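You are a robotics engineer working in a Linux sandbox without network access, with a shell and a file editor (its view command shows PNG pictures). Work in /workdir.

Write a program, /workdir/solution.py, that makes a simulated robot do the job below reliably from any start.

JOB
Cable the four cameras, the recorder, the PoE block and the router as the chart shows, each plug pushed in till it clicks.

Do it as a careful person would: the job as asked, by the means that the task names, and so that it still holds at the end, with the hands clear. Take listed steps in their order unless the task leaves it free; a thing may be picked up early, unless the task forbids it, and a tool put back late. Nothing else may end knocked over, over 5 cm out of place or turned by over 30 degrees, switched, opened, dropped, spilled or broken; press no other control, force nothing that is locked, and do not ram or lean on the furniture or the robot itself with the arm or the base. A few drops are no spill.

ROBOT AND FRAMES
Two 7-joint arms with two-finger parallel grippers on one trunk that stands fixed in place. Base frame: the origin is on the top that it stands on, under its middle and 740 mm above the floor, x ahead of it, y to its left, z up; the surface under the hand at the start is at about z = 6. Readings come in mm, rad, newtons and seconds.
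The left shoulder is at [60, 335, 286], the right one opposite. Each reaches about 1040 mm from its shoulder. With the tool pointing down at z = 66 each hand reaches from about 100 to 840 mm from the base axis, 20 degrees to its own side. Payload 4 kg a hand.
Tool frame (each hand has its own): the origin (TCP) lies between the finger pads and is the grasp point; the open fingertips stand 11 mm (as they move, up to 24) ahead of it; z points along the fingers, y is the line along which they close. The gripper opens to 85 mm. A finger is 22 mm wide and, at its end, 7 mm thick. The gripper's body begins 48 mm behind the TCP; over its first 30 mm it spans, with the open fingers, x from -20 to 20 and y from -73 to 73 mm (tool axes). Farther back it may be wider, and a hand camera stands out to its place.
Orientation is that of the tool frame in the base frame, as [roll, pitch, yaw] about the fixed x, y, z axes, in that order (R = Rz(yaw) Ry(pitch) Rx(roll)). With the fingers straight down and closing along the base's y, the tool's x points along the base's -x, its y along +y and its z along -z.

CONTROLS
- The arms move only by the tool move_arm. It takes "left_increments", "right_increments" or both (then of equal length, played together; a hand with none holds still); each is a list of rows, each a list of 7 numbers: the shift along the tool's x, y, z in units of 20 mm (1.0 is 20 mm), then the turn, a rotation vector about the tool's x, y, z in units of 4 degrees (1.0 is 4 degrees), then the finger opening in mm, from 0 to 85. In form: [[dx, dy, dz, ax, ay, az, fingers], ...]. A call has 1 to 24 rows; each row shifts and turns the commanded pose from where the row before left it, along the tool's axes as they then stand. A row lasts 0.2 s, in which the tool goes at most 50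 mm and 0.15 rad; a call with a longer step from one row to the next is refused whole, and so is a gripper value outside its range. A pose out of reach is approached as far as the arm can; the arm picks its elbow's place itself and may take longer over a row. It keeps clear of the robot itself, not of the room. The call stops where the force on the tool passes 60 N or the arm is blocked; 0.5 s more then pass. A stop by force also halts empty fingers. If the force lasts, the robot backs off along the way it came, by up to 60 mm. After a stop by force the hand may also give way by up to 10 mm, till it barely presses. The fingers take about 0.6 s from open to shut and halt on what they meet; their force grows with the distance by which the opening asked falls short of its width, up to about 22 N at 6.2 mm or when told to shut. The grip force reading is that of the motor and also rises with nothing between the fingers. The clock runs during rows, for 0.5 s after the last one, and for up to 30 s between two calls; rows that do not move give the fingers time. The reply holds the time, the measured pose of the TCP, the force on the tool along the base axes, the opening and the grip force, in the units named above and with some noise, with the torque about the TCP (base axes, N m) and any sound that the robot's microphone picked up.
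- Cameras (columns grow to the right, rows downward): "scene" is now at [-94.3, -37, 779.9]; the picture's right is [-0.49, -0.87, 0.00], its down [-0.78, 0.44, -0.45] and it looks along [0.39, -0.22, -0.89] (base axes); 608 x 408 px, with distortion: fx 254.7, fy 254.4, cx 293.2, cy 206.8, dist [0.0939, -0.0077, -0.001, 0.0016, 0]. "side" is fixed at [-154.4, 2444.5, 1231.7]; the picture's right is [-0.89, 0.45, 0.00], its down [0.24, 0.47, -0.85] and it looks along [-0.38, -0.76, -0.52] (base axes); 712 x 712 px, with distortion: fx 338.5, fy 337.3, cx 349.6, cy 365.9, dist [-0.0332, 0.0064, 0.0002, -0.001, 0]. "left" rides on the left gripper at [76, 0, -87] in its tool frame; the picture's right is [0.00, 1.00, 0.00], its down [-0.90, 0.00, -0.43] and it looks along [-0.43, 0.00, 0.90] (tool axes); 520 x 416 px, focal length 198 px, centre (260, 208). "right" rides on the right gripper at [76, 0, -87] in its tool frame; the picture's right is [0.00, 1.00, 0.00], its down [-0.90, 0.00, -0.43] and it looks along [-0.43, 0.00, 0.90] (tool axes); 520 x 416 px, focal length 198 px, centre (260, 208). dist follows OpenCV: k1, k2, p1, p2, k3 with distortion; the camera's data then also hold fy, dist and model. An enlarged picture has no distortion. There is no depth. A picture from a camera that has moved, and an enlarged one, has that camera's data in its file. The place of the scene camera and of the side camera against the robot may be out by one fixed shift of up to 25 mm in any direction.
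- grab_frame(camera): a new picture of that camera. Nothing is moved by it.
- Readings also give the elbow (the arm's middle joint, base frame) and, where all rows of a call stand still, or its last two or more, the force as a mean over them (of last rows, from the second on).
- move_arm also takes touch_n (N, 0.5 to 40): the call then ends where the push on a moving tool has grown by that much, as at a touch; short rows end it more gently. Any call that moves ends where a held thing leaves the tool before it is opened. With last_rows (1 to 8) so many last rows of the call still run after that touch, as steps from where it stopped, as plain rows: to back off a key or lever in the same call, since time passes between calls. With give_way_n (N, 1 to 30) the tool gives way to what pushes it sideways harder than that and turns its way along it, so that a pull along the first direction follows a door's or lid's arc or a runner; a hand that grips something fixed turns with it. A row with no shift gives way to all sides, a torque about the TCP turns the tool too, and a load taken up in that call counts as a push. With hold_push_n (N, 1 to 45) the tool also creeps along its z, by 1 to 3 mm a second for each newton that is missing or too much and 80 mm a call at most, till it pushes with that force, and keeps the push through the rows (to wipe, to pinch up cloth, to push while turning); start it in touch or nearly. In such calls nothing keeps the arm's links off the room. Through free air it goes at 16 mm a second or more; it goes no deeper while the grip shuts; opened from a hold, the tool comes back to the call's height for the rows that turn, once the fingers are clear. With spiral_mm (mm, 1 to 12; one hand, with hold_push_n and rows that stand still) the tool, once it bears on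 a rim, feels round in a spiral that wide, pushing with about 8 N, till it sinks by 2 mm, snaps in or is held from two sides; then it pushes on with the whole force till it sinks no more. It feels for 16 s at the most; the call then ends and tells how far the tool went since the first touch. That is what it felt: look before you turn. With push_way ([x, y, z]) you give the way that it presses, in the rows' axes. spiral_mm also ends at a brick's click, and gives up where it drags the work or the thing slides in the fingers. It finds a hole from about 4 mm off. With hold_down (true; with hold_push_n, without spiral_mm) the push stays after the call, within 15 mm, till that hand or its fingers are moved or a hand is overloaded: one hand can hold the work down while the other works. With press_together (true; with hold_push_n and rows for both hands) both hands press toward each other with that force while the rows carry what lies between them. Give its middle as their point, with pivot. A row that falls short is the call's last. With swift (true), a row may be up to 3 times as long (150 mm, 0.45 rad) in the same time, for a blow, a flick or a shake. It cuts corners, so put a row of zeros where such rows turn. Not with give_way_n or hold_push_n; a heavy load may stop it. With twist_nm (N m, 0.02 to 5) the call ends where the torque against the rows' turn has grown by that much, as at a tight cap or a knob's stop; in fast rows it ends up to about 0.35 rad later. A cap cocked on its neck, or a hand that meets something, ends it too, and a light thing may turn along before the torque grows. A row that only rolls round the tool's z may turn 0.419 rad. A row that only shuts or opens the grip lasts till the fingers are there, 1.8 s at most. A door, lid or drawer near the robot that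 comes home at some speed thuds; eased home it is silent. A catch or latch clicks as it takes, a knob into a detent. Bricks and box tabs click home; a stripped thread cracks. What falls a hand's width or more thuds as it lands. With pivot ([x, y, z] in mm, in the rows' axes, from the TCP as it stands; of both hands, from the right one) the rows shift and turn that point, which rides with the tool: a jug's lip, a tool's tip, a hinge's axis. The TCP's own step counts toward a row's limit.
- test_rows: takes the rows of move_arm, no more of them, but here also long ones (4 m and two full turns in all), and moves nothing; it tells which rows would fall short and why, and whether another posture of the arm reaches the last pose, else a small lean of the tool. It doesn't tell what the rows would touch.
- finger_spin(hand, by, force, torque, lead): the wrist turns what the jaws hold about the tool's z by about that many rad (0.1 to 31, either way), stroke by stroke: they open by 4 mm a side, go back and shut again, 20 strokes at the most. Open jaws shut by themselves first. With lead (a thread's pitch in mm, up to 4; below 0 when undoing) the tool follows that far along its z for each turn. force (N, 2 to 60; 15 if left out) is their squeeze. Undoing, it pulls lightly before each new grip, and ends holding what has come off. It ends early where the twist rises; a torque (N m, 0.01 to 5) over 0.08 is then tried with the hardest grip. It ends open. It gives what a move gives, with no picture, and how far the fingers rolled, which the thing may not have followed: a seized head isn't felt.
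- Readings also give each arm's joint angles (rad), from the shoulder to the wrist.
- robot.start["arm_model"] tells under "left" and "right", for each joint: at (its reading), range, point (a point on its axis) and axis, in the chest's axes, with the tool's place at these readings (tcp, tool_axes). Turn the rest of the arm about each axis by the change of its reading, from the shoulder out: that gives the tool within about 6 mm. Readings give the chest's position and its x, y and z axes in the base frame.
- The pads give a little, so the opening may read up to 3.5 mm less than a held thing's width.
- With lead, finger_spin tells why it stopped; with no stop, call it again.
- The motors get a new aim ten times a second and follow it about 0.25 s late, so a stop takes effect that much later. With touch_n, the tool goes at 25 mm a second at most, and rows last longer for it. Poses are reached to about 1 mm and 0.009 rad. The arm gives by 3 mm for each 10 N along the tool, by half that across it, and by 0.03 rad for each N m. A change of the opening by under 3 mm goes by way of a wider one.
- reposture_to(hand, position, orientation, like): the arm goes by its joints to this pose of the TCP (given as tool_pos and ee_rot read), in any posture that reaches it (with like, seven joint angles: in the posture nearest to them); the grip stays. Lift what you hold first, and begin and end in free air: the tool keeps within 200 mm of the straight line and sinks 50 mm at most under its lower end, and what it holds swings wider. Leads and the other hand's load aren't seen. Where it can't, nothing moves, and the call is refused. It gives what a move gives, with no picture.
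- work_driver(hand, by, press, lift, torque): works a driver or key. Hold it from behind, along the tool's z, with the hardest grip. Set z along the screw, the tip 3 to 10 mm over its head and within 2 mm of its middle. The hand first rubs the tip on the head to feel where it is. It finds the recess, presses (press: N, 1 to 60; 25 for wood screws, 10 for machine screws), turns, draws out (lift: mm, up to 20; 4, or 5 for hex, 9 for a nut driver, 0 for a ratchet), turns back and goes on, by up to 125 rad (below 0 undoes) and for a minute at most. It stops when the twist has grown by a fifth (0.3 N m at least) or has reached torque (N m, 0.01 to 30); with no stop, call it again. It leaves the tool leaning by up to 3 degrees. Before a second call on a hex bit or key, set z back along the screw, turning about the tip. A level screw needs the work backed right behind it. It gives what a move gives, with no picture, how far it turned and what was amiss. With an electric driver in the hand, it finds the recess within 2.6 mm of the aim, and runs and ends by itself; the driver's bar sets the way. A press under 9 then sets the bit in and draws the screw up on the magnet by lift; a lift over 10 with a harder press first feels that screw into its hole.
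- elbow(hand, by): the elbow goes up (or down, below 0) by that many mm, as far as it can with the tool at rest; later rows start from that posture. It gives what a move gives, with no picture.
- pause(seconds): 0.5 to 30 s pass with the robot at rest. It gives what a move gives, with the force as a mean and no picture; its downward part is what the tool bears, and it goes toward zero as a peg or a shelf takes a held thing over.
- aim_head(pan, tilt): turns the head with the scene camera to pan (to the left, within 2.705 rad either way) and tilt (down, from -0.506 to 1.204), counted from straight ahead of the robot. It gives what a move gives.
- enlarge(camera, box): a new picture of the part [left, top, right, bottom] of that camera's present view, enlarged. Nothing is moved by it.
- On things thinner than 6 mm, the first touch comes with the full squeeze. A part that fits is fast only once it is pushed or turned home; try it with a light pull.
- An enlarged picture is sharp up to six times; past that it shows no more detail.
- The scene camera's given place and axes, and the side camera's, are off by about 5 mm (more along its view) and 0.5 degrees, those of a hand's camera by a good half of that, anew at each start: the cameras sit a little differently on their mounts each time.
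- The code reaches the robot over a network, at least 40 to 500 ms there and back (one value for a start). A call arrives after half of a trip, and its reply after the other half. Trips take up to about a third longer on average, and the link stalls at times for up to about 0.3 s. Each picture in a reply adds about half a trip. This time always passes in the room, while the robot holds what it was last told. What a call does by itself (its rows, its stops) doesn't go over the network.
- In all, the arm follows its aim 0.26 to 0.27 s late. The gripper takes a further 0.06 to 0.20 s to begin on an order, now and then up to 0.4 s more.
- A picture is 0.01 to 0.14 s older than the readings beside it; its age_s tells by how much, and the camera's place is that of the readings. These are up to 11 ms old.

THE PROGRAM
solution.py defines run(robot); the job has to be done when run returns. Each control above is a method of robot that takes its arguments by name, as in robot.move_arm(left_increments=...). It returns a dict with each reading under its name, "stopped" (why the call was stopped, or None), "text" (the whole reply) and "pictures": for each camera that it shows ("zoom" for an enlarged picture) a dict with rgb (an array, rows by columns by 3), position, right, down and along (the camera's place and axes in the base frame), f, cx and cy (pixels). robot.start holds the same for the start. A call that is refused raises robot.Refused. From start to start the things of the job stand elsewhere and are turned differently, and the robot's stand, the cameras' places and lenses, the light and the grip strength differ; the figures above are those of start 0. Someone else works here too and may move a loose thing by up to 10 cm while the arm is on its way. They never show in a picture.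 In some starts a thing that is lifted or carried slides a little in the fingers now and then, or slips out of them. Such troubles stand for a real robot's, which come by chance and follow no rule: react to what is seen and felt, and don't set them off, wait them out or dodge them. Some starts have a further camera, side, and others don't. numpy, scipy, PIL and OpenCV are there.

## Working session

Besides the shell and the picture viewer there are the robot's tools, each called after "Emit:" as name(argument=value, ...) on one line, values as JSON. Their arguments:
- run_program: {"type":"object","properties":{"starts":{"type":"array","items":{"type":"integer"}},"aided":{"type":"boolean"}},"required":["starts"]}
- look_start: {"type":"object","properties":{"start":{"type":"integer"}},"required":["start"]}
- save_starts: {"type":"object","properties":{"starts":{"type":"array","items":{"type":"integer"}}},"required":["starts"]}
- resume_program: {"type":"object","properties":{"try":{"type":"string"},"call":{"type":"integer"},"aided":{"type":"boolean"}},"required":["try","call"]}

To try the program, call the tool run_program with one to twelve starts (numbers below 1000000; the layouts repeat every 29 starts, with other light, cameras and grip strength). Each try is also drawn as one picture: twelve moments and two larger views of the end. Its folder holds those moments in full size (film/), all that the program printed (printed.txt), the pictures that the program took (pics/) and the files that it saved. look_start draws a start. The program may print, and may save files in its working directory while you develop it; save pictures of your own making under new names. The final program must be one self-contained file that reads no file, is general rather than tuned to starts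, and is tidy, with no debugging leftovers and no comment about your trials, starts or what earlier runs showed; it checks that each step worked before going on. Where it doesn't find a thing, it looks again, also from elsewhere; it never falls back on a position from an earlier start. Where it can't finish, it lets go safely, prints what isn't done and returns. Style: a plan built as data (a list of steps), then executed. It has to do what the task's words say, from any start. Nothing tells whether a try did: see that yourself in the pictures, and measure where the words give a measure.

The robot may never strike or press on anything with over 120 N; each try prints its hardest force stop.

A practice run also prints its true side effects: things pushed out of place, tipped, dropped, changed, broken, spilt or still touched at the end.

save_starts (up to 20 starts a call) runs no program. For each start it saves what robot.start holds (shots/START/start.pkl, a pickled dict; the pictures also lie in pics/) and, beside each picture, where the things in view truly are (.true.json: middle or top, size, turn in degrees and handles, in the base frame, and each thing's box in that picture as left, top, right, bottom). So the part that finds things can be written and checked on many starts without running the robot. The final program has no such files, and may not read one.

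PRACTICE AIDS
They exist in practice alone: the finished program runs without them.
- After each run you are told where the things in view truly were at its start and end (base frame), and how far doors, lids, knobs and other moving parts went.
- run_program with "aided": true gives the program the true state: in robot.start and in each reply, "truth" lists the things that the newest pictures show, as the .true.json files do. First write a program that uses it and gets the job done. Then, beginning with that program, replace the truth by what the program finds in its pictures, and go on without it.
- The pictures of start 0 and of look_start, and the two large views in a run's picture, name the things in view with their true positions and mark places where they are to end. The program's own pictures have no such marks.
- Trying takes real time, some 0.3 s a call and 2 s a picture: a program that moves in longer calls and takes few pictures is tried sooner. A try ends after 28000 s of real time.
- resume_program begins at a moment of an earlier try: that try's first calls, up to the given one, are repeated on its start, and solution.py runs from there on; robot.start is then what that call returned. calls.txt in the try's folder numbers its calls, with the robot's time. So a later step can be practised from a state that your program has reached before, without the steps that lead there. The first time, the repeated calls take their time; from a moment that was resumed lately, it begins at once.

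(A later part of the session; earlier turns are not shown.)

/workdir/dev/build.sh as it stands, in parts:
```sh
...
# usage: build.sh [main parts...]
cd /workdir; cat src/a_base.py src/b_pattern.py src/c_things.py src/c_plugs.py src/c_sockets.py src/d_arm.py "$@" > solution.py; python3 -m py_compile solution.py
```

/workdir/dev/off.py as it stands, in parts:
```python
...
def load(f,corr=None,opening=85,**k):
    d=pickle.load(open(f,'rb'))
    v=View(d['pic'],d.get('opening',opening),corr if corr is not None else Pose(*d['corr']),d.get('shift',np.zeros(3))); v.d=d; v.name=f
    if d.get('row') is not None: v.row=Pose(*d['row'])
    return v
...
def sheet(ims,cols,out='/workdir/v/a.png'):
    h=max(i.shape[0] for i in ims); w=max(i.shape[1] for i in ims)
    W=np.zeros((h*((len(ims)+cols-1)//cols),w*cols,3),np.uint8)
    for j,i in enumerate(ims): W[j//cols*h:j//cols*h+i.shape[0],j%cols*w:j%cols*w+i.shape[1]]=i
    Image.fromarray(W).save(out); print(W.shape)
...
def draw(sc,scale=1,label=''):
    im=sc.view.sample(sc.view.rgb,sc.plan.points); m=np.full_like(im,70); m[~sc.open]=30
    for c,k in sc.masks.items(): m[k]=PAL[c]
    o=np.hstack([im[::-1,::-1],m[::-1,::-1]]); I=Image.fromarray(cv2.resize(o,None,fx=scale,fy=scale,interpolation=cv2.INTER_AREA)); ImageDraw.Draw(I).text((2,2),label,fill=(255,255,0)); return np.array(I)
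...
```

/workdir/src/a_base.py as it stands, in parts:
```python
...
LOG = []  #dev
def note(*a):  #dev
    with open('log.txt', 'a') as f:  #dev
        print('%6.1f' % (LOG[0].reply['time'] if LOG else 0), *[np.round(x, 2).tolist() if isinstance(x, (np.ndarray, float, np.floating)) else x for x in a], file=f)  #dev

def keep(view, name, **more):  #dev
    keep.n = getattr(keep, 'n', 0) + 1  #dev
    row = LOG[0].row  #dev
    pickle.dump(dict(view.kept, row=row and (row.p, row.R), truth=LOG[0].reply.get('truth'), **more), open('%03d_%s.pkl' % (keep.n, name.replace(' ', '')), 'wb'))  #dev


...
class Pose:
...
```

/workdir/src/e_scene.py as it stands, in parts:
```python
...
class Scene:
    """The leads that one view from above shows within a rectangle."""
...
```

```bash
cd /workdir && python3 - <<'E'
s=open('src/a_base.py').read()
s=s.replace("truth=LOG[0].reply.get('truth'), **more)","truth=LOG[0].reply.get('truth'), time=LOG[0].reply['time'], **more)")
s=s.replace("    keep.n = getattr(keep, 'n', 0) + 1  #dev\n","    keep.n = getattr(keep, 'n', 0) + 1  #dev\n    note('#%d' % keep.n, name)  #dev\n")
open('src/a_base.py','w').write(s)
E
cat > dev/sv.py <<'E'
exec(open('/workdir/dev/off.py').read())
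# usage: sv.py cols scale pkl...   (survey or above pictures with masks)
ims=[]
for f in sys.argv[3:]:
    v=load(f)
    if 'survey' in f: m=v.tool.p-(45,0,290); sc=Scene(v,v.row,m[:2]-(190,250),m[:2]+(190,250),1.0)
    else: m=Pose(*v.d['guess'])([-20,0,0]); sc=Scene(v,v.row,m[:2]-85,m[:2]+85,0.5)
    ims.append(draw(sc,float(sys.argv[2]),f[5:]))
sheet(ims,int(sys.argv[1]))
E
for s in 2 9 6; do ls runs/019_start$s | grep -B4 -m1 "above_black"; done; ls runs/019_start9 | grep -B12 -m1 above_pink | tr '\n' ' '
```

```text
116_held_red.pkl
117_survey.pkl
118_survey.pkl
119_survey.pkl
120_above_black.pkl
157_survey.pkl
158_survey.pkl
159_survey.pkl
160_survey.pkl
161_above_black.pkl
108_behind_red.pkl 109_held_red.pkl 110_held_red.pkl 111_survey.pkl 112_survey.pkl 113_survey.pkl 114_survey.pkl 115_survey.pkl 116_survey.pkl 117_survey.pkl 118_survey.pkl 119_survey.pkl 120_above_pink.pkl 
```

```bash
cd /workdir; wc -l src/*.py; ls; ls dev
```

```text
  253 src/a_base.py
  124 src/b_pattern.py
   94 src/c_plugs.py
   46 src/c_sockets.py
  100 src/c_things.py
  231 src/d_arm.py
   72 src/e_scene.py
  162 src/f_holds.py
  513 src/g_job.py
   11 src/y_dev.py
   31 src/z_exp.py
   23 src/z_survey.py
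 1660 total
__pycache__
dev
pics
runs
shots
solution.py
src
start0
v
b.sh
ba.py
build.sh
cal4.npy
fake.py
g_job_old.txt
geo.py
kin.py
lg.sh
lib0.py
lib1.py
lint.py
mont.py
off.py
pm.py
sv.py
t1.py
t2.py
t_cal.py
t_det.py
t_flip.py
t_join.py
t_pivot.py
t_row.py
t_sock.py
t_why.py
wh.py
```

```bash
cd /workdir; cat src/f_holds.py
```

```text
# ---------------------------------------------------------------- holding things

# The hand's pose in the thing's frame, the fingers' opening before and after, and how much higher they may grip.
Grip = namedtuple('Grip', 'hold opening width slack')

HOLDER_LEAN, JOIN_LEAN = -32, 27   # the hands that join a socket and a plug lean away from each other
LOW, OVER_CABLES = 0.8, 5.5        # heights of the fingertips over the bench


def tips_at(point, lean, width):
    """The hand's pose when its fingers, shut on that width, end over the point and reach down to it."""
    return hand_at(point, 0, lean).moved(z=11 * abs(np.sin(np.radians(lean)))).ahead(z=-fingertips(width))


def plug_hold(lean):
    """The hand's pose in a plug's frame: as low as the bench allows, and just clear of a port's face."""
    front = min(3.5 + max(lean, 0) / 10, 7.5 + 29 * np.tan(np.radians(lean)))
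    return tips_at((front - 11 * np.cos(np.radians(lean)), 0, LOW - 5), lean, 13)


def socket_hold(lean):
    """The hand's pose in a socket's frame; all leans share the spot on which the pads press."""
    return hand_at((14, 0, 17 - SOCKET_AXIS), 0, lean).ahead(z=6.5 - fingertips(21))


def lean_of(load):
    return np.degrees(np.arctan2(load.R[2, 0], -load.R[0, 0]))


def lying(plug):
    """A plug's pose as it is gripped: level, and on the bench unless it plainly lies on something."""
    return plug.level().at_height(plug.p[2] if plug.p[2] > 7 else 5)


def boot_grip(scene, plug, colour, lean):
    """A grip on the plug's boot, or None if something lies on it or leaves the fingers no room."""
    plug, hold = lying(plug), plug_hold(lean)
    if scene.covered(plug, (-17, 2), (-5, 6), but=colour) > 20:
        return None
    tips = hold([0, 0, fingertips(13)])
    x = tips[0] + np.array([-12.5, 12.5])
    for opening in (28, 23, 19):
        lane = opening / 2 + 8
        if scene.covered(plug, x, (9, lane)) + scene.covered(plug, x, (1 - lane, -8)) < 8:
            return Grip(hold, opening, 13, max(2, 1.3 - tips[2]))
    if lean == 0 or plug.p[2] > 9:
        raised = max(0, OVER_CABLES - LOW + 5 - plug.p[2])
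        return Grip(hold.moved(z=raised), 19, 13, max(1.5, 1.3 - tips[2] - raised))
    return None


def cable_grip(scene, plug, colour, lean):
    """A grip on the cable behind the plug, where it lies most free."""
    def crowding(entry):
        index, place = entry
        return index + scene.covered(place, (-14, 15), (-16, 17), but=colour)

    places = scene.trace(colour, plug)[2:]
    if not places:
        return None
    _, place = min(enumerate(places), key=crowding)
    return Grip(lying(plug).inverse() * place.at_height(0) * tips_at((0, 0, LOW), lean, 5), 16, 5, 2.5)


def take(arm, thing, grip, shut=0):
    """Comes down on a thing and shuts the fingers on it."""
    hand = thing * grip.hold
    arm.nudge(hand.moved(z=30), hand.moved(z=14), force=5, opening=grip.opening)
    if not arm.nudge(hand, force=3, mm=2.5):
        note('touched', arm.pose.p - hand.p)  #dev
        arm.move(arm.pose.moved(z=1.2))
    if arm.pose.p[2] - hand.p[2] > grip.slack:
        raise Trouble("something lay in the fingers' way")
    width = arm.grip(shut, 5)
    note('take', arm.name, width, arm.pose.p - hand.p, arm.reading('contact_force'))  #dev
    if not -2.5 < width - grip.width < 2.5:
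        raise Trouble('the fingers did not shut on the thing as they should')
    arm.load = arm.pose.inverse() * thing


def see_held(arm, colour):
    """Measures how the plug sits in the fingers, and makes sure that it can go into a port like that."""
    pattern, lean = held_pattern(colour), lean_of(arm.load)
    expected = arm.pose * Pose(arm.load.p * (1, 0, 1), hand_at((0, 0, 0), 0, lean).R.T)
    view = arm.look(expected([8, 0, 0]), 85)
    keep(view, 'held_' + colour, load=(arm.load.p, arm.load.R))  #dev
    pose, score = pattern.fit([view], expected, (7, 1.5, 2, 0, 12, 3), (1.2, 0.6))
    pose, share = pattern.refine([view], pose, expected, (3, 1, 1.5, 1, 8, 2))
    front = (pose.inverse() * arm.pose)([[-11, 0, fingertips(13)], [-11, 0, fingertips(13) - 30]])[:, 0].max()
    note('held', colour, expected.inverse() * pose, score, share, 'front', front)  #dev
    if share < 0.35 or front > TIP - SEATED - 0.7 or not 11 < arm.reading('opening') < 15.5:
        raise Trouble(f'the {colour} plug does not sit well in the fingers')
    arm.load = arm.pose.inverse() * pose
    return view


def put_down(arm, height):
    """Lowers what the hand holds until it rests; gives the height at which it does."""
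    def lowered(z):
        return arm.aim.moved(z=min(0, z - (arm.pose * arm.load).p[2]))

    if arm.nudge(lowered(height + 14), force=5):
        arm.nudge(lowered(height - 1), force=2.5, mm=2.5)
    return (arm.pose * arm.load).p[2]


def let_go(arm):
    arm.grip(min(85, max(arm.opening, arm.reading('opening') + 9)))
    arm.load = None
    arm.nudge(arm.aim.moved(z=45), force=8)


# ---------------------------------------------------------------- pushing a plug in

def tip_in(arm, port):
    return (port.inverse() * arm.pose * arm.load)(TIP * X)


def tip_to(arm, port, depth, y=0.0, z=0.0):
    return port.ahead(depth - TIP, y, z) * arm.load.inverse()


def poke(arm, port, y, z):
    """Pushes the plug lightly against that spot of the port; tells whether it went in and locked."""
    clicks, tip = arm.cell.clicks, tip_in(arm, port)
    clear = np.clip(tip[0], -4.5, 0) - 2.5
    arm.nudge(tip_to(arm, port, clear, *tip[1:]), tip_to(arm, port, clear, y, z), tip_to(arm, port, SEATED + 4, y, z),
              force=7, mm=1.5)
    note('poke', np.array([y, z]), tip_in(arm, port), arm.reading('contact_force'), arm.cell.clicks - clicks)  #dev
    if not 11 < arm.reading('opening') < 15.5:
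        raise Trouble('the plug slipped from the fingers')
    if tip_in(arm, port)[0] > 4 and arm.cell.clicks == clicks:
        arm.nudge(tip_to(arm, port, SEATED + 6, y, z), force=13, mm=1.5)
        note('harder', tip_in(arm, port), arm.reading('contact_force'), arm.cell.clicks - clicks)  #dev
    depth = tip_in(arm, port)[0]
    if arm.cell.clicks > clicks and depth > SEATED - 4:
        return True
    if depth > 4 and not arm.nudge(tip_to(arm, port, depth - 8, y, z), force=8, mm=1):
        note('holds', tip_in(arm, port), arm.reading('contact_force'), arm.cell.clicks - clicks)  #dev
        arm.nudge(tip_to(arm, port, depth, y, z), force=12, mm=1.5)
        return depth > SEATED - 2.5
    return False


def push_in(arm, sight):
    """Tries the spots where the hole most likely is, till the plug clicks; sight() looks and gives the port's pose."""
    steps = np.arange(-4, 4.1, 0.2)
    y, z = np.meshgrid(steps, steps, indexing='ij')
    likely, untried = (1 + (y / 1.0) ** 2 + (z / 1.6) ** 2) ** -2.5, np.ones_like(y)
    for _ in range(4):
        port = sight()
        for _ in range(7):
            best = ndimage.gaussian_filter(likely * untried, 2.5).argmax()
            if poke(arm, port, y.flat[best], z.flat[best]):
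                return
            _, hit_y, hit_z = tip_in(arm, port)
            untried *= 1 - 0.92 * np.exp(-((y - hit_y) / 0.65) ** 4 - ((z - hit_z) / 0.65) ** 4)
        untried **= 0.6
        arm.nudge(tip_to(arm, port, -10), force=8, mm=4)
    raise Trouble('the plug did not click')
```

```bash
cd /workdir; cat src/g_job.py
```

```text
# ---------------------------------------------------------------- the job

# The chart: each lead's colour and its two ports, the left one first.
CHART = {'white': ('camera A', 'recorder PoE 1'),
         'red': ('camera B', 'recorder PoE 2'),
         'orange': ('camera C', 'recorder PoE 3'),
         'black': ('recorder LAN', 'router 1'),
         'purple': ('router 2', 'PoE block uplink'),
         'pink': ('PoE block 1', 'camera D')}

Step = namedtuple('Step', 'colour port')
Lead = namedtuple('Lead', 'boots points under')   # as it lies, in the row's frame; under: how much of each lead lies on it

TILES = (-430, -160, 110)                       # three views along the row show the whole bench
SOCKET_PLACE = (8, 87, SOCKET_AXIS)             # where a socket is held, as far forward as its cable reaches
STANDBY = Pose.at((-150, -30, 75), dip=20)      # where its plug waits meanwhile


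def place_of(port):
    return np.array(PORTS.get(port, SOCKET_PLACE), float)


def carried(start, goal, swing, height):
    """A plug's way from the bench, turning by swing, and down to the goal."""
    return [Pose.at(start.p + (goal.p - start.p) * u, start.heading + swing * u, goal.angles[1] * u).at_height(height)
            for u in np.linspace(0, 1, 2 + int(abs(swing) / 60))] + [goal]


def looks_at(plug, lean):
    """The hand's poses for a look from above and one from behind."""
    return [hand_at(plug.level()([55, 0, 0]), plug.heading, min(lean, 0)).at_height(128),
            (plug.level() * plug_hold(lean)).moved(z=45)]


def hindrance(colour, lead, other_colour, other):
    """How much it hinders to plug a lead in while the other one still lies loose."""
    left, right = (place_of(port)[1] for port in CHART[colour])
    around = np.linspace(0, np.pi, 60)
    depth = np.sqrt(180 ** 2 - (0.6 * (left - right)) ** 2)
    loop = np.column_stack([-depth * np.sqrt(np.abs(np.sin(around))), right + (left - right) * np.cos(around / 2) ** 2])

    def nearness(points, reach):
        return np.clip(2 - np.linalg.norm(loop[:, None] - points[:, :2], axis=2).min(0) / reach, 0, 1)

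    return (3 * nearness(other.boots, 18).sum() + nearness(other.points[::20], 8).max(initial=0)
            + min(lead.under[other_colour] / 12, 4))


class Cell:
    """The robot, and what it last reported."""

    def __init__(self, robot):
        self.robot, self.reply, self.row, self.clicks = robot, robot.start, None, 0
        LOG[:] = [self]  #dev
        self.left, self.right = Arm(self, 'left'), Arm(self, 'right')
        self.left.other, self.right.other = self.right, self.left

    def call(self, control, **arguments):
        try:
            reply = getattr(self.robot, control)(**arguments)
        except self.robot.Refused as refusal:
            note('   refused', str(refusal)[:200])  #dev
            raise Trouble(f'the robot refused {control}') from refusal
        self.n = getattr(self, "n", 0) + 1  #dev
        if control != 'enlarge':
            self.reply = reply
        if reply.get('heard') not in (None, 'snap'): note('   HEARD', reply.get('heard'))  #dev
        self.clicks += 'snap' in str(reply.get('heard'))
        return reply


class Job:
    def __init__(self, robot):
        self.cell = Cell(robot)
        self.seated = set()   # the ports that have their plugs
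        self.last_seen = {}   # colour: where along the row its loose plugs last lay

    @property
    def row(self):
        return self.cell.row

    def port(self, name):
        return self.row * Pose(place_of(name))

    def anchor(self, colour):
        """The port that one end of the lead is in already, if any."""
        return next((self.port(end) for end in CHART[colour] if end in self.seated), None)

    def arms_for(self, y):
        """Both arms, the one that suits that y better first."""
        return sorted((self.cell.left, self.cell.right), key=lambda arm: arm.side * (100 - y) + 100 * arm.parked)

    # ------------------------------------------------------------ getting to know the bench

    def learn(self):
        arms = self.cell.left, self.cell.right
        for heading in (0, 25, -25):
            if all(arm.row is None for arm in arms):
                self.cell.row = find_row([arm.look(arm.pose([0, 0, 200]), 2000) for arm in arms])
            note('row', self.row)  #dev
            try:
                for arm in arms:
                    if arm.row is None:
                        arm.other.park()
                        arm.learn_camera()
                return
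            except Trouble as trouble:
                note('TROUBLE', trouble)  #dev
                for arm in arms:
                    arm.travel(arm.pose.at_height(350), hand_at((450, 200 * arm.side - 50, 350), heading))
        raise Trouble('the recorder was not found')

    def survey(self, y):
        """Looks down on the bench in front of the row, about that y along it."""
        middle = self.row([-130, np.clip(y, TILES[0], TILES[-1]), 0])
        arm = self.arms_for(middle[1])[0]
        arm.other.park()
        arm.travel(arm.pose.at_height(max(arm.pose.p[2], 150)), hand_at(middle + (45, 0, 290)), opening=85)
        view = arm.look(middle, 500)
        keep(view, 'survey')  #dev
        return Scene(view, self.row, middle[:2] - (190, 250), middle[:2] + (190, 250), 1.0)

    def loose_plugs(self, scene, colour):
        """(score, pose) for the lead's loose plugs."""
        ports = [self.port(end).inverse() for end in CHART[colour] if end in self.seated and end in PORTS]
        return [(score, plug) for score, plug in scene.plugs(colour) if score > 0.5 or not any(
            (np.abs(port(plug(BOOT * X))[:2]) < (45, 9)).all() for port in ports)][:2 - (self.anchor(colour) is not None)]

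    def find_plug(self, colour, port):
        """The scene, and the loose plug in it that is to go into the port."""
        left, y, choices = port == CHART[colour][0], self.last_seen.get(colour, 0), []
        for centre in [y, *sorted(TILES, key=lambda tile: abs(tile - y))]:
            scene = self.survey(centre)
            plugs = self.loose_plugs(scene, colour)
            note('plugs', colour, [(round(score, 2), self.row.inverse() * plug) for score, plug in plugs])  #dev
            if len(plugs) == 2 and plugs[1][0] > PLAIN:
                choices.append((1, scene, max((plug for _, plug in plugs), key=lambda plug: plug.p[1] * (left - 0.5))))
            choices += [(score, scene, plug) for score, plug in plugs
                        if self.anchor(colour) is not None or scene.is_left(colour, plug) == left]
            if plugs and plugs[0][0] > PLAIN:
                break
        if not choices:
            raise Trouble(f'no loose {colour} plug was found')
        _, scene, plug = max(choices, key=lambda choice: choice[0])
        self.last_seen[colour] = self.row.inverse()(plug.p)[1]
        return scene, plug

    # ------------------------------------------------------------ fetching a plug

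    def swing(self, plug, colour, port):
        """How far the plug is to turn on its way, so that its lead ends without a loop."""
        heading, anchor = wrapped(plug.heading - self.row.heading), self.anchor(colour)
        if anchor is None:
            return -heading
        bent = 90 if plug.p[1] > anchor.p[1] else 270
        return (0 if port == CHART[colour][0] else 360) - (bent + wrapped(heading - bent))

    def way_to(self, plug, colour, port):
        goal = self.row * STANDBY if port in SOCKETS else self.port(port).ahead(-TIP - 10)
        return carried(plug, goal, self.swing(plug, colour, port), 110 if self.anchor(colour) is None else 70)

    def whole_way(self, plug, colour, port):
        """All the poses that a plug takes, from the bench into the port."""
        return [lying(plug), *self.way_to(plug, colour, port), self.port(port).ahead(SEATED - TIP)]

    def choose(self, plug, colour, port):
        """An arm and a lean with which the plug can be picked up and taken into the port, or None."""
        way = self.whole_way(plug, colour, port)
        choices = [(self.cell.right, JOIN_LEAN)] if port in SOCKETS else [
            (arm, lean) for lean in (0, -10, 12, -17) for arm in self.arms_for((plug.p[1] + way[-1].p[1]) / 2)]
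        return next(((arm, lean) for arm, lean in choices
                     if arm.can([*looks_at(plug, lean), *(pose * plug_hold(lean) for pose in way)])), None)

    def reach(self, plug):
        """An arm and a lean with which the plug can at least be picked up."""
        for lean, arm in itertools.product((0, -12, 15, -25, 28), self.arms_for(plug.p[1])):
            if arm.can([*looks_at(plug, lean), lying(plug) * plug_hold(lean)]):
                return arm, lean
        raise Trouble('no hand reaches the plug')

    def inspect(self, arm, plug, colour, lean, way):
        """Looks closely at a plug; gives the scene around it, its pose, and whether its latch is up."""
        above, behind = looks_at(plug, lean)
        arm.other.park()
        arm.travel(arm.pose.at_height(max(arm.pose.p[2], 150)), above.at_height(150), above, opening=28,
                   then=[behind, *(pose * plug_hold(lean) for pose in way)])
        middle = plug([-20, 0, 0])
        views = [arm.look(middle, 210)]
        keep(views[0], 'above_' + colour, guess=(plug.p, plug.R))  #dev
        scene = Scene(views[0], self.row, middle[:2] - 85, middle[:2] + 85, 0.5)
        near = [pose for _, pose in self.loose_plugs(scene, colour) if np.linalg.norm(pose.p - plug.p) < 25
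                and abs(wrapped(pose.heading - plug.heading)) < 30]
        if not near:
            raise Trouble(f'the {colour} plug is no longer where it was seen')
        arm.move(looks_at(near[0], lean)[1], rest=1)
        views.append(arm.look(near[0].p, 90))
        keep(views[1], 'behind_' + colour, guess=(near[0].p, near[0].R))  #dev
        pattern = plug_pattern(colour, 1.2)
        plug, score = pattern.fit(views, near[0].moved(z=3), (5, 4, 6, 15, 15, 8), (1.5, 0.7))
        plug, share = pattern.refine(views, plug, plug, (5, 5, 5, 10, 10, 10))
        latch = with_latch(Pattern(), 1.2).scores(views, plug, np.zeros((1, 6)), 0.7)[0]
        note('inspect', colour, self.row.inverse() * plug, score, share, latch)  #dev
        return scene, plug, latch > 0.25

    def fetch(self, colour, port):
        """Picks up a plug, latch up, and brings it near the port; gives the arm that holds it."""
        missed = None
        for _ in range(5):
            wide, plug = self.find_plug(colour, port)
            choice = self.choose(plug, colour, port)
            arm, lean = choice or self.reach(plug)
            note('choice', arm.name, lean, bool(choice), 'swing', self.swing(plug, colour, port))  #dev
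            way = self.whole_way(plug, colour, port) if choice else [lying(plug)]
            scene, plug, upright = self.inspect(arm, plug, colour, lean, way)
            by_boot = upright and (missed is None or np.linalg.norm(plug.p - missed.p) > 12)
            grip = boot_grip(scene, plug, colour, lean)
            note('grip', grip and grip.opening, by_boot)  #dev
            try:
                if choice and by_boot and grip:
                    take(arm, lying(plug), grip)
                    break
                self.relay(arm, wide, scene, plug, colour, port, by_boot)
            except Trouble as trouble:
                note('TROUBLE', trouble)  #dev
                self.recover()
                missed = plug if by_boot else None
        else:
            raise Trouble(f'the {colour} plug could not be picked up')
        if not arm.nudge(arm.aim.moved(z=25), force=9):
            raise Trouble(f'the {colour} plug is caught')
        see_held(arm, colour)
        if port in SOCKETS and lean_of(arm.load) < JOIN_LEAN - 6:
            raise Trouble(f'the {colour} plug has turned in the fingers')
        self.carry(arm, self.way_to(lying(plug), colour, port))
        self.last_seen[colour] = place_of(port)[1]
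        return arm

    def carry(self, arm, way):
        """Takes what the hand holds along the way, pulling only lightly."""
        if not arm.nudge(*(pose * arm.load.inverse() for pose in way), force=9):
            raise Trouble('the lead was caught on its way')

    def relay(self, arm, wide, scene, plug, colour, port, by_boot):
        """Moves a plug to a clear place, from which it can be taken into its port."""
        start = lying(plug)
        grips = (grip(scene, plug, colour, lean) for grip in (boot_grip, cable_grip)[not by_boot:] for lean in (0, -12, 15, -25, 28))
        grip = next((grip for grip in grips if grip and arm.can([start.moved(z=45) * grip.hold, start * grip.hold])), None)
        if grip is None:
            raise Trouble(f'the {colour} lead offers no grip')
        drawn = start.moved(z=4).ahead(-40) if grip.width < 13 else start
        for spot in self.clear_spots(wide, plug, colour, port):
            way = carried(drawn, spot.moved(z=15), wrapped(spot.heading - start.heading), 60)
            route = [pose * grip.hold for pose in (start.moved(z=45), start, drawn, *way, spot)]
            if arm.can(route) and self.choose(spot, colour, port):
                break
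        else:
            raise Trouble(f'there is no clear place for the {colour} plug')
        note('RELAY', grip.opening, grip.width, 'to', self.row.inverse() * spot)  #dev
        arm.travel(route[0], then=route[1:])
        take(arm, start, grip)
        self.carry(arm, [start.moved(z=4), drawn.at_height(start.p[2] + 4), *way])
        put_down(arm, 5.5)
        let_go(arm)
        self.last_seen[colour] = self.row.inverse()(spot.p)[1]

    def clear_spots(self, scene, plug, colour, port):
        """Poses at which a plug would lie free, the best for its way to the port first."""
        room = ndimage.distance_transform_edt(~scene.taken(set(COLOURS) - {colour}) & scene.open) * scene.plan.grain
        goal, swing, anchor = self.port(port).ahead(-75), self.swing(plug, colour, port), self.anchor(colour)
        points = scene.plan.points[::12, ::12].reshape(-1, 3)
        points = points[np.abs(self.row.inverse()(points)[:, 0] + 120) < 75]
        if anchor is not None:
            points = points[np.abs(np.linalg.norm(points - anchor([-60, 0, 0]), axis=1) - 140) < 90]
        spots = []
        for part in (1, 0.7, 0.4):
            facing = Pose.at((0, 0, 0), plug.heading + np.clip(swing * part, -130, 130))
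            clear = scene.plan.value(room, points[:, None] + facing(np.outer([-30, -18, -5, 8], X))).min(1)
            worth = np.minimum(clear, 28) - np.linalg.norm(points - goal.p, axis=1) / 20 + 4 * part
            spots += [(value, facing.moved(*point)) for value, point in zip(worth, points)]
        chosen = []
        for _, spot in sorted(spots, key=lambda entry: -entry[0]):
            if all(np.linalg.norm(spot.p - other.p) + abs(wrapped(spot.heading - other.heading)) > 50 for other in chosen):
                chosen.append(spot)
                yield spot
                if len(chosen) == 25:
                    return

    # ------------------------------------------------------------ the ports of the devices

    def plug_in(self, colour, name):
        arm = self.fetch(colour, name)

        def sight():
            port = arm.row * Pose(PORTS[name])
            arm.move(tip_to(arm, port, -10))
            seen, score = OPENING.fit([see_held(arm, colour)], port, (0, 2.5, 2.5, 0, 0, 0), (1.0, 0.6))
            note('opening', port.inverse() * seen, score)  #dev
            return seen if score > 0.4 else port

        push_in(arm, sight)
        self.seated.add(name)
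        let_go(arm)

    # ------------------------------------------------------------ the loose sockets

    def find_socket(self, name):
        """A view of the socket, its pose, and the other socket's if that shows."""
        arm = self.cell.left
        for x, y, heading in ((95, 90, 0), (60, 130, -25), (60, 60, 25)):
            arm.travel(arm.pose.at_height(max(arm.pose.p[2], 190)), hand_at(self.row([x, y, 190]), heading), opening=85)
            view = arm.look(self.row([80, 90, 20]), 300)
            keep(view, 'sockets')  #dev
            sockets = find_sockets(view, self.row)
            if SOCKETS[name] in sockets:
                return view, sockets.pop(SOCKETS[name]), next(iter(sockets.values()), None)
        raise Trouble(f'the socket of {name} was not found')

    def socket_places(self, name, other):
        """The places to hold a socket at, those clear of the other socket and its plug first."""
        ys = (70, 87, 102)[::1 if SOCKETS[name] == 'C' else -1]
        places = [self.row * Pose((SOCKET_PLACE[0], y, SOCKET_AXIS)) for y in ys]
        if other is not None:
            behind = -45 if self.seated & set(SOCKETS) else 0
            taken, own = other(grid((behind, 60), (0, 1))), grid((-20, 30), (0, 1))
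            places.sort(key=lambda place: -min(30, np.linalg.norm(place(own)[:, None] - taken, axis=2).min()))
        return places

    def take_socket(self, name):
        """Grips a socket, not too hard, and lifts it; gives the places to take it to."""
        arm = self.cell.left
        view, socket, other = self.find_socket(name)
        places = self.socket_places(name, other)
        way = [socket.moved(z=45), socket, socket.moved(z=35), places[0].moved(z=30), places[0]]
        routes = {lean: [*(pose * socket_hold(lean) for pose in way), places[0] * socket_hold(HOLDER_LEAN + 6)]
                  for lean in (10, 0, 20, 28)}
        lean = next((lean for lean, route in routes.items() if arm.can(route)), 10)
        arm.travel(routes[lean][0].at_height(150), routes[lean][0], then=routes[lean][1:], opening=34)
        views = [view, arm.look(socket(LABEL), 90)]
        keep(views[1], 'socket')  #dev
        socket, score = SOCKET.fit(views, socket, (6, 4, 8, 15, 15, 10), (1.5, 0.8))
        note('socket near', self.row.inverse() * socket, score, 'lean', lean)  #dev
        if score < 0.4:
            raise Trouble(f'the socket of {name} is no longer where it was seen')
        socket = socket.level().at_height(socket.p[2] if socket.p[2] > SOCKET_AXIS + 2 else SOCKET_AXIS)
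        take(arm, socket, Grip(socket_hold(lean), 32, 21, 3), shut=17.5)
        arm.load = Pose(arm.load.p * (1, 0, 1), socket_hold(lean).R.T)
        self.carry(arm, [socket.moved(z=35)])
        return places

    def draw_forward(self, arm, place):
        """Draws the held socket over the place, giving its cable slack where that catches."""
        for _ in range(3):
            if arm.nudge(place.moved(z=30) * arm.load.inverse(), force=7):
                return
            arm.nudge(arm.pose.moved(x=35, z=10), force=10)
        raise Trouble("the socket's cable is caught")

    def hold_socket(self, name):
        """Holds a socket on the bench, facing forward, with the hand leaning out of the plug's way."""
        arm = self.cell.left
        for place in self.take_socket(name):
            self.draw_forward(arm, place)
            height = put_down(arm, SOCKET_AXIS)
            note('landed', self.row.inverse() * arm.pose * arm.load, arm.reading('contact_force'))  #dev
            if height < SOCKET_AXIS + 3:
                break
            arm.nudge(arm.aim.moved(z=25), force=8)
        else:
            raise Trouble(f'the socket of {name} found no flat place')
        socket = arm.aim * arm.load
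        leans = np.linspace(lean_of(arm.load), HOLDER_LEAN, 7)[1:]
        if not arm.nudge(*(socket * socket_hold(lean) for lean in leans), force=12, mm=12):
            raise Trouble(f'the hand could not lean over the socket of {name}')
        note('leant', arm.reading('contact_force'))  #dev
        arm.nudge(arm.aim.moved(z=-7), force=4.5, mm=1)
        note('pressed', socket.inverse() * arm.pose * socket_hold(HOLDER_LEAN).inverse(), arm.reading('contact_force'))  #dev
        arm.load = arm.pose.inverse() * socket.at_height(SOCKET_AXIS)
        arm.grip(0)
        self.see_socket(arm)

    def see_socket(self, holder):
        """Measures how the socket lies in the holder's fingers; gives the view."""
        expected = (holder.pose * holder.load).level().at_height(SOCKET_AXIS)
        view = holder.look(expected([-5, 0, 5]), 85)
        keep(view, 'holder', load=(holder.load.p, holder.load.R))  #dev
        socket, score = SOCKET.fit([view], expected, (9, 2, 0, 0, 0, 4), (1.5, 0.7))
        socket, share = SOCKET.refine([view], socket, socket, (3, 3, 0.01, 0.01, 0.01, 2))
        front = (socket.inverse() * holder.pose)([11, 0, fingertips(21)])[0]
        note('socket held', expected.inverse() * socket, score, share, 'front', front)  #dev
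        if score < 0.4 or front < -2.5 or not 18.5 < holder.reading('opening') < 23.5:
            raise Trouble('the socket does not sit well in the fingers')
        holder.load = holder.pose.inverse() * socket
        return view

    def join(self, colour, name):
        """Pushes a plug into a loose socket that the other hand holds."""
        arm, holder = self.fetch(colour, name), self.cell.left
        for tries_left in (2, 1, 0):
            try:
                self.hold_socket(name)
                break
            except Trouble as trouble:
                note('TROUBLE', trouble)  #dev
                if not tries_left:
                    raise
                self.free(holder)
        socket = holder.pose * holder.load
        self.carry(arm, [socket.ahead(-TIP - 45, 0, 30), socket.ahead(-TIP - 10)])

        def sight():
            arm.move(tip_to(arm, holder.pose * holder.load, -8))
            see_held(arm, colour)
            view, plug = self.see_socket(holder), arm.pose * arm.load
            latch = with_latch(Pattern(), 1.0)
            seen, score = latch.fit([view], plug, (4, 4, 0, 0, 0, 0), (1.2, 0.6))
            seen, share = latch.refine([view], seen, seen, (3, 3, 0.01, 0.01, 0.01, 0.5))
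            note('plug from holder', plug.inverse() * seen, score, share)  #dev
            return (holder.pose * holder.load).moved(*(plug(TIP * X) - seen(TIP * X)) * (score > 0.3))

        push_in(arm, sight)
        self.seated.add(name)
        let_go(holder)
        holder.move(holder.aim.moved(z=100))
        if not set(SOCKETS) <= self.seated:
            aside = (52 if self.row.inverse()(socket.p)[1] < 90 else 125) - self.row.inverse()(socket.p)[1]
            arm.nudge(arm.aim.moved(z=12), arm.aim.moved(x=4, y=aside, z=12), force=7)
            put_down(arm, SOCKET_AXIS)
        let_go(arm)

    # ------------------------------------------------------------ getting clear

    def free(self, arm):
        """Puts down what a hand holds, a plug well before the ports, and lifts the hand clear."""
        if arm.load is not None:
            ahead = self.row.inverse()(arm.pose(arm.load.p))[0] + 60
            if arm.reading('opening') < 17 and ahead > 1:
                arm.nudge(arm.pose.moved(x=-ahead), force=6)
            put_down(arm, 5.5)
        if arm.pose.p[2] < 70 or arm.load is not None:
            let_go(arm)

    def recover(self):
        for arm in (self.cell.right, self.cell.left):
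            self.free(arm)

    # ------------------------------------------------------------ the plan

    def see_leads(self):
        """How each lead lies, from the view that shows it best."""
        leads, ranks = {}, {}
        for y in TILES:
            scene = self.survey(y)
            for colour in CHART:
                boots = [plug(BOOT * X) for score, plug in scene.plugs(colour)[:2] if score > PLAIN]
                if boots:
                    boots = self.row.inverse()(boots)
                    rank = len(boots), -abs(boots[:, 1].mean() - y)
                    if rank > ranks.get(colour, (0, 0)):
                        ranks[colour], self.last_seen[colour] = rank, boots[:, 1].mean()
                        leads[colour] = Lead(boots, self.row.inverse()(scene.lead(colour)), scene.lying_on(colour))
        return leads

    def make_plan(self):
        """The steps: the leads in the order that hinders least, and of each first the end that moves away from the other."""
        leads = self.see_leads()
        cost = {(a, b): hindrance(a, leads[a], b, leads[b]) for a, b in itertools.permutations(leads, 2)}
        cost['red', 'orange'] = 100   # camera C's cable may lie on camera B's
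        note('costs', {k: round(float(v), 1) for k, v in cost.items() if v > 0.2}, self.last_seen)  #dev
        order = min(itertools.permutations(('orange', 'white', 'red', 'black', 'pink', 'purple')),
                    key=lambda order: sum(cost.get(pair, 0) for pair in itertools.combinations(order, 2)))
        steps = []
        for colour in order:
            leftwards = np.mean([place_of(port)[1] for port in CHART[colour]]) > self.last_seen.get(colour, 0)
            steps += [Step(colour, port) for port in CHART[colour][::1 if leftwards else -1]]
        return steps

    def execute(self, step):
        for _ in range(2):
            if step.port in self.seated:
                return
            note('STEP', *step, 'call', getattr(self.cell, 'n', 0))  #dev
            try:
                (self.join if step.port in SOCKETS else self.plug_in)(*step)
                self.last_seen[step.colour] += -110 if step.port == CHART[step.colour][0] else 110
            except Trouble as trouble:
                note('TROUBLE', trouble)  #dev
                self.recover()


def run(robot):
    job = Job(robot)
    steps = [Step(colour, port) for colour, ports in CHART.items() for port in ports]
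    try:
        job.learn()
        job.cell.right.travel(job.cell.right.pose.at_height(200), hand_at(job.row([0, -330, 200]), 0, 25)); keep(job.cell.right.look(job.row([240, -290, 200]), 600), 'chart')  #dev
        steps = job.make_plan()
        note('PLAN', steps)  #dev
        for _, ends in itertools.groupby(steps * 1, key=lambda step: step.colour):
            for step in list(ends) * 2:
                job.execute(step)
        for y in TILES: job.survey(y)  #dev
    except Trouble as trouble:
        print(trouble)
    for arm in (job.cell.left, job.cell.right):
        try:
            job.free(arm)
            arm.park()
        except Trouble as trouble:
            print(trouble)
    missing = [f'{step.colour} to {step.port}' for step in steps if step.port not in job.seated]
    print('not done: ' + ', '.join(missing) if missing else 'all plugs are in')
```

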